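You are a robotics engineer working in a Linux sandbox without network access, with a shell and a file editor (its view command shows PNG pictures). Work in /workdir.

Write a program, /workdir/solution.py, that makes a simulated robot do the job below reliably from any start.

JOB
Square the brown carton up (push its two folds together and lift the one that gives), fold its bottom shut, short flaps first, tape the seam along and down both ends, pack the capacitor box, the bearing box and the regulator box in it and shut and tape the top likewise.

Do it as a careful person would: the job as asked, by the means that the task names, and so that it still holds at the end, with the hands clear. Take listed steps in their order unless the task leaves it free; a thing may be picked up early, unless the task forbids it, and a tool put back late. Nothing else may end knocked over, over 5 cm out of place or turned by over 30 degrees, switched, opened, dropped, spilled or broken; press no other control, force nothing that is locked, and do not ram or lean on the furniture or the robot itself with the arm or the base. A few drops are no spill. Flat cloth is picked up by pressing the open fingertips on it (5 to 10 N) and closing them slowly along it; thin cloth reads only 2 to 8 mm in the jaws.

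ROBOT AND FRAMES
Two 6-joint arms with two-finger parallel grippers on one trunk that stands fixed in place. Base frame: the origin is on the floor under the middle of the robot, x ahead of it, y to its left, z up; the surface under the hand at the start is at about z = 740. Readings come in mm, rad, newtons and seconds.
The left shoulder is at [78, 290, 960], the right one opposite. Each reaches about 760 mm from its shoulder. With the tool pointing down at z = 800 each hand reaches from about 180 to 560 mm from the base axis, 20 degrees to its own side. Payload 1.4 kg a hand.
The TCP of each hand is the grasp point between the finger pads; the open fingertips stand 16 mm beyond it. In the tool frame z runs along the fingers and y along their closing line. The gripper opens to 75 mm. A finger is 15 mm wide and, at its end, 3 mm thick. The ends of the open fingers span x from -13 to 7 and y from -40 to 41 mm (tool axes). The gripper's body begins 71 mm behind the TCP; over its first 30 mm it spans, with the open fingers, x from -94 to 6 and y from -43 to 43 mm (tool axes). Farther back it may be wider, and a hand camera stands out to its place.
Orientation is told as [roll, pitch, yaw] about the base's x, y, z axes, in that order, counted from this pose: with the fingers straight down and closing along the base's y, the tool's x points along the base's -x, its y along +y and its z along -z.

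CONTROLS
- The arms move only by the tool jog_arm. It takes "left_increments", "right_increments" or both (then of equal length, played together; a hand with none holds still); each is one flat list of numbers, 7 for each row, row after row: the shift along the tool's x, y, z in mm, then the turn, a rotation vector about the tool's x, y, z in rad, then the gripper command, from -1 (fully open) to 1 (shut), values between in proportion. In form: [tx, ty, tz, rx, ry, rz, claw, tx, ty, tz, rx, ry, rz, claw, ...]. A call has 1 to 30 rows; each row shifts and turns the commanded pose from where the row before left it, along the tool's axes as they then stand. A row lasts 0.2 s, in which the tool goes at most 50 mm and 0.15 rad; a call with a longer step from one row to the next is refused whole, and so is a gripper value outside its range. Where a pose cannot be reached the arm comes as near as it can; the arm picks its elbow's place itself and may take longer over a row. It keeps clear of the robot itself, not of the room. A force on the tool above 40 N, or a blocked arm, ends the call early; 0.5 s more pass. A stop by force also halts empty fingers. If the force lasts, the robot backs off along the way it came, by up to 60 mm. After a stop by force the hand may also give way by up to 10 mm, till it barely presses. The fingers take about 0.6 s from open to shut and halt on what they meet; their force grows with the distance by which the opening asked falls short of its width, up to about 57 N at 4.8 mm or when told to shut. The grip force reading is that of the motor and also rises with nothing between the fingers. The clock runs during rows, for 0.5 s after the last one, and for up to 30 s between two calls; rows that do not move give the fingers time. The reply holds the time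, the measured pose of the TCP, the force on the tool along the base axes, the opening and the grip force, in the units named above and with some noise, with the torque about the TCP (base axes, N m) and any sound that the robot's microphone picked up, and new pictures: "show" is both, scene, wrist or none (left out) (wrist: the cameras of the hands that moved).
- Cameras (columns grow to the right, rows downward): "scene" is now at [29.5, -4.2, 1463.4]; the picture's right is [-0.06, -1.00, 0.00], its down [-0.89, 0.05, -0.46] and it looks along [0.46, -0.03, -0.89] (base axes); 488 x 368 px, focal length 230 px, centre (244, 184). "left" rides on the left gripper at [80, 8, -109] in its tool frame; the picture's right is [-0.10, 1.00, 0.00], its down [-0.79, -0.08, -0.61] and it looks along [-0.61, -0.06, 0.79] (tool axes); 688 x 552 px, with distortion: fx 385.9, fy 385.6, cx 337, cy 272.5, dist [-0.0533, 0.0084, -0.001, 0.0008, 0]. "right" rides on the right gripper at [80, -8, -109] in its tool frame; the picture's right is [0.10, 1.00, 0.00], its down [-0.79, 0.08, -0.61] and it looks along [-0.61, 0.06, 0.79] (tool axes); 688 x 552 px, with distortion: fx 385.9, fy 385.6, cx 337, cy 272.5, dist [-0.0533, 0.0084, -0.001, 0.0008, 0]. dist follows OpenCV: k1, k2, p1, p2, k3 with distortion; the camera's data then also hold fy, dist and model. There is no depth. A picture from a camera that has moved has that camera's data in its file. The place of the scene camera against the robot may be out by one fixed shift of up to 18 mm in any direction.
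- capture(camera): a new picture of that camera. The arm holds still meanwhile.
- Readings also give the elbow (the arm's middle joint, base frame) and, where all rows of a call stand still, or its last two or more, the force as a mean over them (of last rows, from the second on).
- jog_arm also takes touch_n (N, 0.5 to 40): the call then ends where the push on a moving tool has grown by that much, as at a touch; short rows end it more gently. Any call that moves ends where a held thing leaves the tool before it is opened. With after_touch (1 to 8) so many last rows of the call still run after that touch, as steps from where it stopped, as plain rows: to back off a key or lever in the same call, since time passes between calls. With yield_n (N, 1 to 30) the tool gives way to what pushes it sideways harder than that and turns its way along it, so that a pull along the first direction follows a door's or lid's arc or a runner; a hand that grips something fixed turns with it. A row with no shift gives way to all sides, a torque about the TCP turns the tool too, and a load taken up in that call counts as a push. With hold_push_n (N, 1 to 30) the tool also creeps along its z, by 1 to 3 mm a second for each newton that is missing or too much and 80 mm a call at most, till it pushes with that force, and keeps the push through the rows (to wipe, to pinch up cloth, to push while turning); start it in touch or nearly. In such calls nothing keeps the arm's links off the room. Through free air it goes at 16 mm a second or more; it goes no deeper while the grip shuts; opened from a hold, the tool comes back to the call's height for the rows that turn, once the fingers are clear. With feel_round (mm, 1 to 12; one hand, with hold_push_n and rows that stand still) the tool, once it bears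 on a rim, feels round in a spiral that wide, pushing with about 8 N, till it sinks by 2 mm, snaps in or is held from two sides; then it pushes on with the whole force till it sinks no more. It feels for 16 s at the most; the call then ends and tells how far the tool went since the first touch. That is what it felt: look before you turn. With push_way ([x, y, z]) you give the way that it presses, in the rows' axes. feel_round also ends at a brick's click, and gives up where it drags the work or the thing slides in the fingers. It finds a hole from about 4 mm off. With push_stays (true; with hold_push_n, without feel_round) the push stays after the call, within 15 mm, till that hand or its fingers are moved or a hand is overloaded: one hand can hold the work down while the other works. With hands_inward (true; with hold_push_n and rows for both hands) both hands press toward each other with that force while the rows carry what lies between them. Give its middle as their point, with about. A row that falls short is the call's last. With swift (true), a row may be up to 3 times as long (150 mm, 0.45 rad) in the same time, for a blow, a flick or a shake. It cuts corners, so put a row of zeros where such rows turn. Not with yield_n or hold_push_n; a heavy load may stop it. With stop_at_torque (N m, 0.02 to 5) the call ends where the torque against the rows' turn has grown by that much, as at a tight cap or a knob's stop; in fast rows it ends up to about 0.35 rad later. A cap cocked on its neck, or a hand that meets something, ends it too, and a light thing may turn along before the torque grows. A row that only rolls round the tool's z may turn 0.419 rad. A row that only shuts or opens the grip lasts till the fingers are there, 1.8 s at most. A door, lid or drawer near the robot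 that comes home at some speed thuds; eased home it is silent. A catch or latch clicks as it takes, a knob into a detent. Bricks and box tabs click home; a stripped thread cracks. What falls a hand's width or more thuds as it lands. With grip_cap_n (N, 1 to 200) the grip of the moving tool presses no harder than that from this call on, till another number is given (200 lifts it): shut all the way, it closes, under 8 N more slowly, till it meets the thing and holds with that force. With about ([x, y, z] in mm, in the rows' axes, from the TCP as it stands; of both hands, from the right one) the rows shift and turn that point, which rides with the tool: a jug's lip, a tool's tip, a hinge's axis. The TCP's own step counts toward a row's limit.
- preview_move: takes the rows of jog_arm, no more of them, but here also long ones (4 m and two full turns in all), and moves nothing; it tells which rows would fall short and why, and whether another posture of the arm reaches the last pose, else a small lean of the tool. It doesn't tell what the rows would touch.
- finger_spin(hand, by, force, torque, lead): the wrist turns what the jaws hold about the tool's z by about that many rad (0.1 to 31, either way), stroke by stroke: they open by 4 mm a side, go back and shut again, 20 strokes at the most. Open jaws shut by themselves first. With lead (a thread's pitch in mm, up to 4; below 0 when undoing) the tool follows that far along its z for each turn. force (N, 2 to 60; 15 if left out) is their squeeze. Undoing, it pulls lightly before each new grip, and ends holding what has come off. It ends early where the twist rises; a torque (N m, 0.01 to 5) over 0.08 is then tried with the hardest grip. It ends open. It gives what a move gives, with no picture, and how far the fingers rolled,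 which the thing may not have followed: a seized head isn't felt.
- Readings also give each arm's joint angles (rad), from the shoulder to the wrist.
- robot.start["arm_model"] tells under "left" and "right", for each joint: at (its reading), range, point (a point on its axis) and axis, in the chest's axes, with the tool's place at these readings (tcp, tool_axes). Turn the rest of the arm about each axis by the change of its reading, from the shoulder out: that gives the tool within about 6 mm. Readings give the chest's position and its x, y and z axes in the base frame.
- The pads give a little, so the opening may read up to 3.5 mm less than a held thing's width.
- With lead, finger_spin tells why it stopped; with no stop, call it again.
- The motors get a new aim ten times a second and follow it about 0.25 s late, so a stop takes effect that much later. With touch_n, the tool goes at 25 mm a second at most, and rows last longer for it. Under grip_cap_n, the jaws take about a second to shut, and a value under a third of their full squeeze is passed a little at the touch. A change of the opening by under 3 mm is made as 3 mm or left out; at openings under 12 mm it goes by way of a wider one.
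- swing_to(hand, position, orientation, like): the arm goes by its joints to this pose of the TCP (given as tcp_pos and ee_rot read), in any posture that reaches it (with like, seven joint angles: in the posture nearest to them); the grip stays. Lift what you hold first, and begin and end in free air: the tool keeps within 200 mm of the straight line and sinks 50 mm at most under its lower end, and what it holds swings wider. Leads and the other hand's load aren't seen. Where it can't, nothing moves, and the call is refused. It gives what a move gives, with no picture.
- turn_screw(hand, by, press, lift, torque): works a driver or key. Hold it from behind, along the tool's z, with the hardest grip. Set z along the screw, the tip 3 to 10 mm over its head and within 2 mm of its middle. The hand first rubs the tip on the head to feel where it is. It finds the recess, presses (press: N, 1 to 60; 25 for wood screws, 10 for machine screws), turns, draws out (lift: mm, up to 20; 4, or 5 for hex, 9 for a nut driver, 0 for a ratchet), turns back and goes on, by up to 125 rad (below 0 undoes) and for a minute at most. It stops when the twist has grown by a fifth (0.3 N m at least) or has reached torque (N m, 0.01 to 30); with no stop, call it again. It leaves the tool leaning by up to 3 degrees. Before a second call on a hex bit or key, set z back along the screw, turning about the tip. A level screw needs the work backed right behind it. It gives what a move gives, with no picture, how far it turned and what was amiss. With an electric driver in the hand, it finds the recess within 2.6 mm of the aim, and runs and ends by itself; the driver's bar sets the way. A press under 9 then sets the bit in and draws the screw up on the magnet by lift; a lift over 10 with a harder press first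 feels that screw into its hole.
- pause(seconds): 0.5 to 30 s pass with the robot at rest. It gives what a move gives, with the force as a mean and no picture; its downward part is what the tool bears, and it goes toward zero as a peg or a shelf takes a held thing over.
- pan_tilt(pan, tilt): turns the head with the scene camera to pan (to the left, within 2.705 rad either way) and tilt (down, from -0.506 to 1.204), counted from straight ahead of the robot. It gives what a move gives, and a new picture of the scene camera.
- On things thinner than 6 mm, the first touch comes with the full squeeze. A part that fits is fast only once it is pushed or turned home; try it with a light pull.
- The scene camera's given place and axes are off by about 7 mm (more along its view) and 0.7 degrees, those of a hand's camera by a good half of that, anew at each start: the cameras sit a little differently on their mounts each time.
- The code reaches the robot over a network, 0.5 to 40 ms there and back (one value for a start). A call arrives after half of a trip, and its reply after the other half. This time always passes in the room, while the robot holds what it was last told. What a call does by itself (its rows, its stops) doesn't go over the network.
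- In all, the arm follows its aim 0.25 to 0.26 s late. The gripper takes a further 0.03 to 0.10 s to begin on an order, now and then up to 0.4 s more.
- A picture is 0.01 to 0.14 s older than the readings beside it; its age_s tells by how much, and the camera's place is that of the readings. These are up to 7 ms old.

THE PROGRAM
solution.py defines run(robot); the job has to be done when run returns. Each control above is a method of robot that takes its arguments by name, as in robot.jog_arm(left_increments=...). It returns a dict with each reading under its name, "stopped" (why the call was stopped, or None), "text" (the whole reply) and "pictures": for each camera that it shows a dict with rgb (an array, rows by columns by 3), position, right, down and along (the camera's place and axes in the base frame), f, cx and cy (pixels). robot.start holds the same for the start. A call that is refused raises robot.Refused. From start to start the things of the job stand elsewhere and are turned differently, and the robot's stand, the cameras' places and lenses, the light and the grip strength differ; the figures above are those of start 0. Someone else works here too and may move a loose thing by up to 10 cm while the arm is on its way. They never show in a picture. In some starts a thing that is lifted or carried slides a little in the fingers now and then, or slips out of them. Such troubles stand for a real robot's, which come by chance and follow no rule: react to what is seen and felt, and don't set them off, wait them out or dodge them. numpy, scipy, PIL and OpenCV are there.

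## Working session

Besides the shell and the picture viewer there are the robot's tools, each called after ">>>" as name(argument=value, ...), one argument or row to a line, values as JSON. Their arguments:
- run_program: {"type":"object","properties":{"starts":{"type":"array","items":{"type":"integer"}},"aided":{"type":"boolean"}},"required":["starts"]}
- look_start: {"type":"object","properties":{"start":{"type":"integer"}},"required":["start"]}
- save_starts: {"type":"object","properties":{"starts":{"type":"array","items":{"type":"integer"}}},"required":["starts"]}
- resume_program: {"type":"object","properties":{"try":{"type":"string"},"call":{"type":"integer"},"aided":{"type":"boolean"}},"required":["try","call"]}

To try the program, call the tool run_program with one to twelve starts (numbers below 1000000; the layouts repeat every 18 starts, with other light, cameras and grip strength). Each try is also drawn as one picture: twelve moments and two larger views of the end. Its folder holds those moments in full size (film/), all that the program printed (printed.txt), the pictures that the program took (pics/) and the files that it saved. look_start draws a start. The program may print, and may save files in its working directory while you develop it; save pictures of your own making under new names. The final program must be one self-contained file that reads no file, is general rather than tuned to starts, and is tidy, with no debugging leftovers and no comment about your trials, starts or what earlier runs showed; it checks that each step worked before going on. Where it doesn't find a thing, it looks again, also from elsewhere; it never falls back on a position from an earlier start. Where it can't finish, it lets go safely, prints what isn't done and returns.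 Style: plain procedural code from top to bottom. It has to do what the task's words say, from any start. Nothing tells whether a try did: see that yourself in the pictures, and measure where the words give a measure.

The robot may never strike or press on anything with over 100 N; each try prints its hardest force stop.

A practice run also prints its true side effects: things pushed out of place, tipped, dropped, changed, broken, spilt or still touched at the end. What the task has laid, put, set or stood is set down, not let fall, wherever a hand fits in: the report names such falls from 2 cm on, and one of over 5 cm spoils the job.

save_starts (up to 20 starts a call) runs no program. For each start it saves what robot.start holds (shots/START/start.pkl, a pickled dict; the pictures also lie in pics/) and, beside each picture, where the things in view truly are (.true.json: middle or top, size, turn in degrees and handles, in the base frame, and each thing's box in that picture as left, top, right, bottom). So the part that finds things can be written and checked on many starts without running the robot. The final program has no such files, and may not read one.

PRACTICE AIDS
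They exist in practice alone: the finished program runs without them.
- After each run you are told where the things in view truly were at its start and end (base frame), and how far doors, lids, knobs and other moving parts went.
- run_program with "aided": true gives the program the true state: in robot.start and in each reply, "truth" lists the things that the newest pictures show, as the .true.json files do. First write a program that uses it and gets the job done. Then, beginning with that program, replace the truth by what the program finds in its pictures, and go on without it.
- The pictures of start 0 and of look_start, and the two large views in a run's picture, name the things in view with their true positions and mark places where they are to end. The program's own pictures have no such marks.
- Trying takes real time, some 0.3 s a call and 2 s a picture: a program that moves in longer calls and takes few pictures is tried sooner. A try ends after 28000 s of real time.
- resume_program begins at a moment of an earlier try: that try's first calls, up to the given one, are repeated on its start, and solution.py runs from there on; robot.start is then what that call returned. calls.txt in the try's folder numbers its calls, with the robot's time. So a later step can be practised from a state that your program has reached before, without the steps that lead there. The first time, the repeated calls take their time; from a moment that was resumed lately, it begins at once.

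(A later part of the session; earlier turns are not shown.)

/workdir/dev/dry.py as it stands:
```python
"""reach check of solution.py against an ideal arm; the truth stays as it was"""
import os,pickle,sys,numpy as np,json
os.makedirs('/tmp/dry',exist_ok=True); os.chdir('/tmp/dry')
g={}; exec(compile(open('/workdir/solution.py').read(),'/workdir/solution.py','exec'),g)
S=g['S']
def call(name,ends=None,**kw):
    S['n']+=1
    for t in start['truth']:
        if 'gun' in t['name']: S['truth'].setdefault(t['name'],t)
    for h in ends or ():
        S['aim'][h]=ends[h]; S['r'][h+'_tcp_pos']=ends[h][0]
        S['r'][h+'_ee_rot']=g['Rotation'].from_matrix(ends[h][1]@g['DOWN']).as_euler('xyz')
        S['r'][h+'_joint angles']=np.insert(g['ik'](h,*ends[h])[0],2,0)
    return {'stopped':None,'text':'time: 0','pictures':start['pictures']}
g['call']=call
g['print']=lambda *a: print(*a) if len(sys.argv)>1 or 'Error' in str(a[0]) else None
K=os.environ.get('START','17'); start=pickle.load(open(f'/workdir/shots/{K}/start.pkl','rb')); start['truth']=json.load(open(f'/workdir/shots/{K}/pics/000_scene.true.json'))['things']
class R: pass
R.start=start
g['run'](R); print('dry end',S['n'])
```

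```bash
cd /workdir/src; ../l 113.98 | grep -v "v carton" | cut -c1-200
```

```text
#### 113_start98
 247 == tape the bottom t=384 real=0 | w=87 bb=90 bf=90 bl=90 [391 -273 867] yaw -57
 v gun 257 unseen
 v gun 259 unseen
 v gun 261 unseen
 v gun 263 unseen
 v gun 265 f386 [-31 11 0 -2] [0 0 1] [512.0, -487.0, 769.0] 104.0 0
 267 offset tape gun right [15 5 -0] [7 -10 1] 0.86 [390 -271]
 277 offset tape gun right [13 13 -4] [1 -3 0] 0.66 [389 -269]
 281 gun held [13 -1 -4]
 286 shade 0.0 | w=87 bb=90 bf=90 bl=90 [389 -269 866] yaw -56
 286 offset carton left [3 2 -7] [5 -0 2] 0.94 [389 -269]
 293 pressed [0.8 -4.5 -1.2] | w=87 bb=90 bf=90 bl=90 [389 -269 866] yaw -56
 295 shade 0.0 | w=87 bb=90 bf=90 bl=90 [389 -269 867] yaw -56
 295 shade 0.0 | w=87 bb=90 bf=90 bl=90 [389 -269 867] yaw -56
 297 sighted 0.42 | w=87 bb=90 bf=90 bl=90 [389 -269 867] yaw -56 roller [163 -14 14] lean -8 true [175 -9 14]
 298 roll [155 -58 -10 0 0] [0 -2 -1] [389 -269] roller [158 2 -55] lean -11 true [170 10 -55]
 299 roll [120 -58 -10 -4 0] [0 -2 -4] [388 -269] roller [111 0 -53] lean -13 true [127 6 -54]
 300 roll [121 -40 -10 -6 0] [0 -2 1] heard: rip [388 -269] roller [108 0 -47] lean -11 true [126 7 -48]
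 301 roll [121 -40 -10 -6 0] [0 -2 2] heard: rip [388 -269] roller [108 0 -41] lean -11 true [126 7 -42]
 302 roll [121 -18 -6 -2 0] [0 -3 -1] heard: rip [382 -256] roller [111 -5 -12] lean -8 true [126 1 -11]
 303 roll [121 -12 -4 -2 0] [0 -4 -3] [382 -256] roller [112 -3 -8] lean -6 true [127 5 -5]
 304 roll [119 -6 -4 -2 0] [0 -4 -3] [382 -256] roller [111 -4 -6] lean -6 true [127 3 -3]
 305 roll [117 0 -4 -2 0] [0 -5 -1] [382 -256] roller [110 -5 -2] lean -6 true [126 3 1]
 306 roll [115 6 -4 -2 0] [0 -4 0] [382 -256] roller [104 -6 5] lean -7 true [119 1 8]
 307 roll [113 12 -4 -2 0] [0 -3 2] [382 -256] roller [94 -10 10] lean -8 true [109 -3 11]
 308 roll [99 6 -3 0 6] [0 1 2] heard: rip [382 -256] roller [105 -15 1] lean -3 true [120 -8 5]
 309 roll [86 6 -3 0 6] [0 1 2] [382 -256] roller [88 -5 7] lean -4 true [101 3 13]
 310 roll [70 6 -1 -1 7] [0 1 2] heard: rip [382 -256] roller [67 -5 6] lean -3 true [80 3 13]
 311 roll [35 6 0 -1 10] [0 1 2] heard: rip [382 -256] roller [38 -4 4] lean -1 true [51 6 13]
 315 roll [0 7 4 -1 7] [0 3 2] heard: rip [382 -257] roller [-10 -4 3] lean 1 true [1 7 13]
 316 roll [-30 7 9 -1 7] [0 4 2] heard: rip [382 -257] roller [-43 -4 1] lean 6 true [-34 7 12]
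 317 roll [-52 7 14 -0 7] [0 6 2] heard: rip [382 -257] roller [-56 -4 -1] lean 12 true [-51 11 13]
 318 roll [-58 7 28 0 7] [0 7 2] heard: rip [382 -257] roller [-60 -4 -2] lean 27 true [-63 9 12]
 319 roll [-63 7 41 0 7] [0 7 2] [382 -257] roller [-62 1 -0] lean 40 true [-68 10 13]
 320 roll [-68 7 54 0 7] [0 4 2] [382 -257] roller [-73 11 2] lean 51 true [-82 15 14]
 321 roll [-68 7 54 0 7] [0 0 2] [382 -257] roller [-74 11 3] lean 51 true [-81 15 15]
 322 sighted roller [-85 10] [-75 10] | w=87 bb=90 bf=90 bl=90 [382 -257 867] yaw -54 roller [-74 11 3] lean 51 true [-81 15 15]
 323 roll [-93 2 54 0 7] [0 -2 2] heard: rip [382 -257] roller [-87 2 3] lean 52 true [-96 5 13]
 324 roll [-101 2 54 0 7] [0 -2 2] [382 -257] roller [-92 -1 3] lean 53 true [-102 2 13]
 325 roll [-109 2 54 0 7] [0 -3 2] [382 -257] roller [-98 -3 3] lean 53 true [-105 0 14]
 326 roll [-117 2 54 0 7] [0 -4 2] [382 -257] roller [-123 3 -13] lean 49 true [-133 9 -5]
 327 roll [-132 -27 60 0 0] [0 -3 -3] [382 -257] roller [-122 -3 -19] lean 59 true [-133 -0 -13]
 328 roll [-132 -27 60 0 0] [1 -3 -5] [382 -257] roller [-123 -2 -24] lean 59 true [-132 0 -17]
 332 roll [-131 -27 60 3 0] [1 -1 -9] [381 -257] roller [-113 -7 -21] lean 61 true [-126 -5 -16]
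 333 roll [-131 -27 60 3 0] [1 -0 -10] [381 -257] roller [-113 -6 -24] lean 61 true [-126 -4 -19]
 334 roll [-121 -29 60 7 0] [1 1 -10] heard: rip [385 -260] roller [-111 -6 -29] lean 61 true [-125 -5 -24]
 335 roll [-114 -42 60 7 0] [1 -1 -8] heard: rip [385 -261] roller [-110 1 -44] lean 60 true [-125 4 -40]
 336 roll [-113 -56 60 7 0] [1 -3 -9] [386 -261] roller [-111 1 -55] lean 59 true [-125 3 -50]
 337 roll [-115 -61 44 4 0] [1 -4 -6] [386 -261] roller [-111 -2 -64] lean 44 true [-125 6 -56]
 ## 338 ['heard: snap']
 338 roll [-115 -64 36 4 0] [1 -5 -5] heard: snap [386 -261] roller [-114 0 -65] lean 36 true [-129 11 -55]
 339 roll [-150 50 25 0 0] [0 -7 -7] [386 -261] roller [-145 -0 54] lean 24 true [-155 11 66]
 345 tape [32 32 32 32 32 32 32 32 31 31 40 31 27] [387 -260]
 345 == lay the tape gun down after the bottom t=536 real=217 | w=87 bb=90 bf=90 bl=90 [387 -260 867] yaw -54
```

```bash
cd /workdir/src; time ./mk 2>&1 | tail -20
```

```text
likeness:386 < find_clutter:561 < survey:731 < attempt:1711 KeyError('hsv')
dry end 2 calls 4 s 
real	0m2.332s
user	0m0.780s
sys	0m0.135s
```

```bash
cd /workdir/src; cat dry.py
```

```text
"""kinematic dry run of solution.py: reach margins, gaps between arms, to the pole, table, leaflet and the carton"""
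import os,pickle,sys,json,numpy as np
os.makedirs('/tmp/dry',exist_ok=True); os.chdir('/tmp/dry')
exec(compile(open('/workdir/solution.py').read(),'/workdir/solution.py','exec'))
DEV['dry']=True
def look(*a): return {'place':vec(30,0,1463)}
def calibrate_head_camera(v): pass
def find_table(v): state['table']=np.float32([[(260,-700)],[(710,-700)],[(710,340)],[(260,340)]])
def carton_in(v,*s,**k): return dict(skew=np.pi/2)
def look_at_carton(*s):
    c=state['carton']
    if 'at' not in c: c.update(true_state(DEV['all']))
    fr=sys._getframe(1); L=fr.f_locals
    if fr.f_code.co_name=='square_up' and 'along' in L: c['skew']=rad(62)
    if fr.f_code.co_name=='stand_up' and 'along' in L: c.update(stance=L['stance'],at=L['goal'],yaw=L['yaw'])
    if fr.f_code.co_name=='slide_carton' and 'at' in L: c.update(L['site'])

def confirm_carton(): pass
def box_in(v,n,*a): return state['boxes'].get(n)
def locate_boxes():
    if 'boxes' not in state: state['boxes']={n:(vec(*DEV['all'][n]['centre'][:2],TABLE),rad(DEV['all'][n]['yaw']),BOXES[n]) for n in BOXES}
def locate_gun(): state.setdefault('gun',(vec(450,-600,769),turn(rad(8)*Z)))
def gun_offset(): return 0*Z
_shift=shift_gun
def shift_gun(p,y): _shift(p,y); state['gun']=p,turn(y*Z)
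def displacement(*a): return 0*Z,np.eye(3),1
def tape_shown(): return 1
def shade_around(v,m,r): return r>30
def feel_far_wall(): return 0
def sight_roller(): pass
def sight_packed(n): return {k:vec((0,20,0),(0,-20,0)) for k in n}
K=os.environ.get('START','17'); start=pickle.load(open(f'/workdir/shots/{K}/start.pkl','rb')); start['truth']=json.load(open(f'/workdir/shots/{K}/pics/000_scene.true.json'))['things']
DEV['all']['red tape gun']={'centre':[450,-600,769],'yaw':8}
worst={}; clock={}
def low(k,v,info=''):
    w=worst.setdefault(DEV['step']+'/'+state.get('carton',{}).get('stance','')[:3],{})
    if v<w.get(k,(1e9,))[0]: w[k]=(v,DEV['n']+1,info)
def require(c,m): pass
_gap=gap_of
class Any(float):
    def __sub__(s,o): return 0.
def gap_of(h): return Any(45.)
class R:
    start=start; t=0; Refused=KeyError
    def jog_arm(s,**kw):
        P={h:state['aim'][h] for h in SIDE}; out={}
        rows={h:np.reshape(kw[h+'_increments'],(-1,7)) for h in SIDE if h+'_increments' in kw}
        n=len(next(iter(rows.values()))); s.t+=.2*n+.5; clock[DEV['step']]=clock.get(DEV['step'],0)+.2*n+.5
        for i in range(n):
            A={}
            for h in SIDE:
                if h in rows:
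                    r=rows[h][i]; assert np.linalg.norm(r[:3])<=50 and np.linalg.norm(r[3:6])<=.15 and abs(r[6])<=1,r
                    p,Q=P[h]; Q2=Q@turn(r[3:6]); P[h]=(p-Q@TIP+Q@r[:3]+Q2@TIP,Q2)
                q,m=solve_arm(h,P[h]); low('reach',m*100,h+str(q.round(1))); A[h]=a=arm_spheres(h,q,state['opening'][h])
                low('pole',20+min(clearance(a[10:],vec(0,0,870),0,(316,820,23)),clearance(a[10:],vec(0,0,870),0,(70,70,600))),h)
                b=a[:-72]; low('table',(b[:,2]-b[:,3]-740).min(),h)
                d=(573+(a[:,2]-740)*.364-a[:,0])*.94-a[:,3]; d=np.maximum(np.maximum(d,a[:,2]-a[:,3]-1005),a[:,1]-a[:,3]-120)
                if K=='17': low('leaf',d.min(),h)
                c=state.get('carton',{})
                if h=='right' and 'gun in hand' in state:
                    G=P[h][1]@GUN_GRASP[1].T; o=P[h][0]-G@GUN_GRASP[0]
                    g=np.array([(33+30*np.cos(t),7.5+30*np.sin(t),z,25) for t in np.arange(8)*np.pi/4 for z in(-8,8)]+[(x,y,z,12) for x,y in((141.5,-50.5),(125,-24),(105,-35)) for z in(-18,18)]+[(x,-17,0,16) for x in(-140,-110,-80)])
                    g=np.c_[o+g[:,:3]@G.T,g[:,3]]
                    d=(573+(g[:,2]-740)*.364-g[:,0])*.94-g[:,3]; d=np.maximum(np.maximum(d,g[:,2]-g[:,3]-1005),-400-g[:,1]-g[:,3]); low('leaf',d.min(),'gun')
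                    if DEV['step'][:4]!='tape':
                        low('guncarton',clearance(np.r_[g,a],c['at'],c['yaw'],(227,157,rim_height()-740+77*np.cos(rad(min(c['flaps'].values()))))),h)
                if c.get('stance') in('inverted','upright') and os.environ.get('CARTON'):
                    low('carton',clearance(b,c['at'],c['yaw'],(227,157,rim_height()-740+77*np.cos(rad(min(c['flaps'].values()))))),h)
            a,b=A['left'],A['right']; d=np.linalg.norm(a[:,None,:3]-b[None,:,:3],axis=2)-a[:,None,3]-b[None,:,3]
            low('arms',d.min(),str(tuple(map(int,np.unravel_index(d.argmin(),d.shape)))))
        for h in SIDE:
            out[h+'_tcp_pos']=P[h][0]-P[h][1]@TIP; out[h+'_ee_rot']=Rotation.from_matrix(P[h][1]@DOWN).as_euler('xyz')
        return dict(out,stopped=None,text='time: 0\nheard: rip',time=s.t)
    def capture(s,**kw): return dict(stopped=None,text='',pictures=start['pictures'])
    pan_tilt=pause=capture
r=R(); run(r)
lim=dict(guncarton=35,reach=5,pole=35,table=12,leaf=25,arms=35,carton=10)
for k,w in worst.items():
    bad={a:(round(v[0]),)+v[1:] for a,v in w.items() if v[0]<lim[a]}
    if bad: print(k,bad)
print('dry end',DEV['n'],'calls',round(r.t),'s', {k:round(v) for k,v in clock.items()} if len(sys.argv)>1 else '')
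```

```bash
cd /workdir/src; ./sub dry.py <<'E'
def confirm_carton(): pass
===>
def confirm_carton(): pass
def find_clutter(v): pass
def edge_offset(*a): return 0*Z
E
./mk 2>&1 | tail -20; sed -n '/^def seam_top/,/^def lay_on_side/p' c_job.py
```

```text
clear the work place/lyi {'leaf': (7, 4, 'left')}
square the carton up/lyi {'table': (-13, 30, 'left')}
stand the carton bottom up/lyi {'pole': (-2, 33, 'right')}
fold the near long flap of the bottom/inv {'pole': (30, 133, 'left')}
tape the bottom/inv {'reach': (1, 194, 'right[ 0.3  0.2  3.  -1.5  1.6 -0.9]'), 'pole': (-18, 188, 'right'), 'arms': (-2, 191, '(54, 85)')}
lay the tape gun down after the bottom/inv {'guncarton': (19, 213, 'right')}
slide the carton back after the bottom/inv {'reach': (4, 221, 'right[-0.2  0.8  1.1  1.5  1.  -0.9]')}
stand the carton upright/lyi {'pole': (15, 229, 'right')}
fold the far long flap of the top/upr {'table': (11, 396, 'left')}
tape the top/upr {'reach': (1, 466, 'right[ 1.4  1.   2.7 -1.5  2.8 -0.9]'), 'pole': (-18, 458, 'right'), 'table': (-72, 472, 'right'), 'leaf': (-3, 484, 'gun'), 'arms': (9, 468, '(33, 49)')}
lay the tape gun down after the top/upr {'guncarton': (30, 497, 'right')}
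dry end 513 calls 904 s 
def seam_top():
    return state["carton"]["at"] + (rim_height() + BOARD / 2 - TABLE) * Z


def roller_at():
    """Where the readings put the roller: along the seam, across it and above it."""
    (tip, R), (grasp, Q) = pose_of("right"), state["gun in hand"]
    return turn(-state["carton"]["yaw"] * Z) @ (tip + R @ Q.T @ (ROLLER - grasp) - seam_top())


def roll(*stations):
    """Runs the roller through stations: place along the seam, height over it, lean, and the push both ways.

    The roller is steered back onto the last station in those directions in which it does not bear on the carton.
    """
    along, (place, height, _, push, press) = carton_axes()[0], stations[-1]
    goal, free = vec(place, 0, height), vec(0, 0.5, not press) if push or press else np.ones(3)
    frame, heard = turn(state["carton"]["yaw"] * Z), ""
    for way in (stations, stations[-1:], stations[-1:]):
        heard += move({"right": [gun_aim(seam_top() + frame @ (state["steering"] + (place, 0, height)), along, lean,
                                         push * along - press * Z) for place, height, lean, push, press in way]}, step=10)
        error = free * (goal - roller_at())
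        state["steering"] = np.clip(state["steering"] + 0.7 * error, -35, 35)
        note("roll", np.round(stations[-1]), state["steering"].round(), heard)
        if abs(error).max() < 5:
            break
    return heard


def long_flap_shape(side, angle):
    along, across = carton_axes()
    board = prism(itertools.product((-LENGTH / 2, LENGTH / 2), (-BOARD / 2, BOARD / 2)), 0, FLAP)
    return "card", long_hinge(side) + board @ vec(along, across, blend(Z, -side * across, angle))


def shade_around(view, middle, reach):
    """The dark share of a level square."""
    square = vec(*itertools.product(np.linspace(-reach, reach, 15), repeat=2)) @ carton_axes()
    note("shade", np.sum(sample(view, likeness(view, "shade"), middle + square)) / len(square))
    return np.sum(sample(view, likeness(view, "shade"), middle + square)) / len(square)


def seam_offset():
    """Where the left camera sees the seam. Gaping long flaps stand out against the dark gap between the short ones."""
    view = look("left")
    angle = CREASED if shade_around(view, seam_top(), 60) > 0.04 else 90.0
    state["carton"]["flaps"].update(near=angle, far=angle)
    gap = seam_top() + vec(*itertools.product((FLAP - LENGTH / 2, LENGTH / 2 - FLAP), (-70, 70))) @ carton_axes()
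    shape = known_carton() + [("shade", gap), long_flap_shape(1, angle), long_flap_shape(-1, angle)]
    return offset_in(view, "left", "carton", shape, 40)


def press_flaps():
    """Comes down astride both long flaps with the open left hand and holds them shut."""
    carton, (along, across) = state["carton"], carton_axes()
    spot = seam_top() - 40 * along
    R = above("left", (spot, axes(along - Z, -along)), 90)[1]
    move({"left": route("left", (spot - 90 * along + 105 * Z, R)) + [(spot - 35 * along + 95 * Z, R)]}, opening=75)
    confirm_carton()
    shift, twist = seam_offset()
    spot += shift - shift @ along * along + state["seam correction"] * across
    R = turn(turn_between(np.eye(3), twist) @ along * along) @ R
    move({"left": [(spot + 84 * Z, R)]}, step=20)
    settle("left", (spot + 84 * Z, R))

    # The jaws close as the flaps go down, so that the fingertips need not slide on them.
    for height, force, opening in ((44, 1, 75), (38, 2.5, 62), (30, 4, 52), (18, 7, 45), (0, 18, 42)):
        move({"left": [loaded("left", (spot + height * Z, R), force * (0.1 * along - Z))]}, step=12, opening=opening)
    note("pressed", turn(-carton["yaw"] * Z) @ (pose_of("left")[0] - spot))
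    spot -= carton["at"]
    carton.update(carton_in(look("scene"), flaps=SHUT) or {})

    # It is dark under a flap that a finger has missed, and the next try keeps more to that side.
    view, tip = look("left"), pose_of("left")[0]
    near, far = (int(shade_around(view, tip + R @ TIP - 25 * along + 35 * side * across, 20) > 0.08) for side in (-1, 1))
    state["seam correction"] = 7 * (far - near)
    require(near + far == 0 and abs(vec(across, Z) @ (tip - carton["at"] - spot)).max() < 15, "the long flaps did not shut")


def sight_gun():
    """Measures how the gun sits in the fingers."""
    view, (tip, R) = look("scene"), pose_of("right")
    G = R @ state["gun in hand"][1].T
    shift, twist, share = displacement(view, gun_shape(view, tip - G @ GUN_GRASP[0], G), tip)
    require(share > 0.25, "the tape gun is not seen in the hand")
    G = twist @ G
    state["gun in hand"] = GUN_GRASP[0] - G.T @ shift, G.T @ R
    note("sighted", share)


def sight_roller():
    """Measures where the roller is on the half-taped seam, and moves the carton's place to match."""
    view, carton, (tip, R), (grasp, Q) = look("scene"), state["carton"], pose_of("right"), state["gun in hand"]
    top = seam_top()[2]
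    strip = prism(itertools.product((-60, LENGTH / 2 + BOARD), (-24, 24)), top, top)

    def shape(numbers):
        x, y, yaw = numbers[:3]
        G = turn(numbers[5:]) @ R @ Q.T
        return (carton_shape(carton, (x, y, yaw, carton["skew"])) + [("tape", strip @ turn(yaw * Z).T + (x, y, 0))]
                + gun_shape(view, vec(*numbers[3:5], top + 12) - G @ ROLLER, G))

    guess = vec(*carton["at"][:2], carton["yaw"], *(tip + R @ Q.T @ (ROLLER - grasp))[:2], 0, 0, 0)
    numbers = fit(view, shape, guess, (7, 7, 0.04, 7, 7, 0.06, 0.06, 0.06), 0.0005)[0]
    seen = vec(*numbers[3:5] - numbers[:2], 0) @ turn(numbers[2] * Z)
    note("sighted", "roller", seen[:2].round(), roller_at()[:2].round())
    carton["at"] = carton["at"] + np.clip(roller_at() - seen, -20, 20)[:2] @ carton_axes()


def feel_far_wall():
    """Corrects the carton's place by the roller that bears on its far end wall."""
    error = roller_at()[0] - 121
    require(abs(error) < 30, "the far end wall was missed")
    state["carton"]["at"] = state["carton"]["at"] + error * carton_axes()[0]


def start_tape():
    """Sticks the tape low on the far end wall and rolls it up and onto the seam."""
    (along, _), top = carton_axes(), seam_top()
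    move({"right": [gun_waiting(top[2] - TABLE), gun_aim(top + 160 * along + 5 * Z, along, -8)]})
    sight_gun()
    state["steering"] = np.zeros(3)
    roll((155, -58, -10, 0, 0))
    first = roll((135, -58, -10, 0, 0), (120, -58, -10, -3.5, 0))
    feel_far_wall()
    first += roll((121, -58, -10, -6, 0), (121, -50, -10, -6, 0), (121, -40, -10, -6, 0))
    feel_far_wall()
    heard = roll((121, -30, -9, -6, 0), (121, -20, -7, -6, 0), (121, -18, -6, -2, 0))

    # The roller climbs in small steps till it slips in over the corner, and then dabs its way over the flaps' ends.
    for height in range(-12, 31, 6):
        heard += roll((117 - height / 3, height, -4, -1.8, 0))
        if roller_at()[0] < 100:
            break
    require(roller_at()[0] < 100, "a long flap stands up")
    require("rip" in first + heard, "the tape did not take")
    level = roller_at()[2]
    for place in (99, 86):
        heard += roll((place, level + 2, -3, 0, 0), (place, level - 3, -3, 0, 6))
    level = roller_at()[2]
    heard += roll((70, level, -1, -1, 7))
    require(roller_at()[0] < 95, "the roller caught on the carton's edge")
    heard += roll((50, level, 0, -1, 8), (35, level, 0, -1, 10))
    state["carton"]["flaps"].update(SHUT)
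    return heard


def hold_down(place, offset):
    """Sets the shut left fingers on the carton, at a place along the seam and an offset beyond it."""
    along, across = carton_axes()
    hold = (seam_top() + place * along + offset * across,
            axes(blend(blend(along, -across, 47), -Z, 25), -Z) @ turn(rad(-70) * Z))
    now = pose_of("left")
    move({"left": [now, shifted(now, 30 * Z - 20 * along)]})
    move({"left": route("left", shifted(hold, 25 * Z))}, opening=0)
    move({"left": [hold, loaded("left", hold, -13 * Z)]}, step=15)


def finish_tape():
    """Rolls on along the seam, leans the blade clear, feels for the near edge and rolls down the wall."""
    level, heard = roller_at()[2] + 3, ""
    for place, lean, pull in ((0, 4, -1), (-30, 9, -1), (-52, 14, -0.5), (-58, 28, 0), (-63, 41, 0), (-68, 54, 0)):
        heard += roll((place, level, lean, pull, 7))
    sight_roller()

    # The gun veers away from the robot at the wall. After a run that left a gap, the allowance for that is varied.
    state["carton"]["at"] = state["carton"]["at"] - (5, 13, -3)[state["faulty runs"] % 3] * carton_axes()[1]
    start, _, level = roller_at()
    for place in np.arange(start - 8, -170, -8):
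        heard += roll((place, level, 54, 0, 7))
        if roller_at()[2] < level - 11:
            break
    wall = roller_at()[0] + 3
    require(-175 < wall < -95, "the near end wall was missed")
    heard += roll((wall - 2, level - 16, 57, 0, 0), (wall - 2, level - 29, 60, 0, 0))
    hold_down(-40, 12)
    for depth, push in ((29, 3), (31, 7), (44, 7)):
        heard += roll((roller_at()[0] + 2, level - depth, 60, push, 0))
    roll((roller_at()[0] + 2, level - 58, 60, 7, 0))
    return heard


def cut_tape():
    """Tips the blade against the wall."""
    wall, _, height = roller_at()
    cut = any("snap" in roll((wall, height - (60 - lean) / 3, lean, 4, 0)) for lean in (44, 36, 28, 20, 12))
    roll((wall - 35, -45, 25, 0, 0), (wall - 35, 50, 25, 0, 0))
    return cut


def tape_shown():
    """The share of the seam and of the near end's upper part on which the head camera sees tape."""
    view, (along, across), top = look("scene"), carton_axes(), seam_top()
    line = vec(*[top + place * along for place in range(-100, 101, 20)],
               *[top - (LENGTH / 2 + BOARD) * along - depth * Z for depth in (15, 30)])
    tape, card = (sample(view, view["hsv"][..., 1], line - offset * across) for offset in (0, 50))
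    note("tape", (100 * (tape - card)).round())
    return np.mean(tape - card > 0.1)


def withdraw_gun():
    (along, _), top = carton_axes(), seam_top()
    if roller_at()[1] > -100:
        move({"right": [gun_aim(top + max(roller_at()[0], 0) * along + 60 * Z, along, 10), gun_waiting(top[2] + 60 - TABLE)]})
    move({"right": [gun_waiting()]})
    restore_aim("right")


def tape_seam():
    """Holds the long flaps shut and runs the tape up the far end, along the seam and down the near end."""
    look_at_carton()
    if not carton_near(TAPE_SITE, 25):
        step_aside("left")
        rest_gun()
        slide_carton(TAPE_SITE)
    take_gun()
    press_flaps()
    heard = start_tape()
    hold_down(-65, 55)
    heard += finish_tape()
    cut = cut_tape()
    withdraw_gun()
    now = pose_of("left")
    move({"left": [now, shifted(now, 50 * Z - 30 * carton_axes()[0])]})
    step_aside("left")
    look_at_carton()
    taped = tape_shown() == 1 and cut and "snap" not in heard
    state["faulty runs"] = 0 if taped else state["faulty runs"] + 1
    require(taped, "the tape does not run from end to end")


# ---------------------------------------------------------------- turning over and packing

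def lay_on_side():
```

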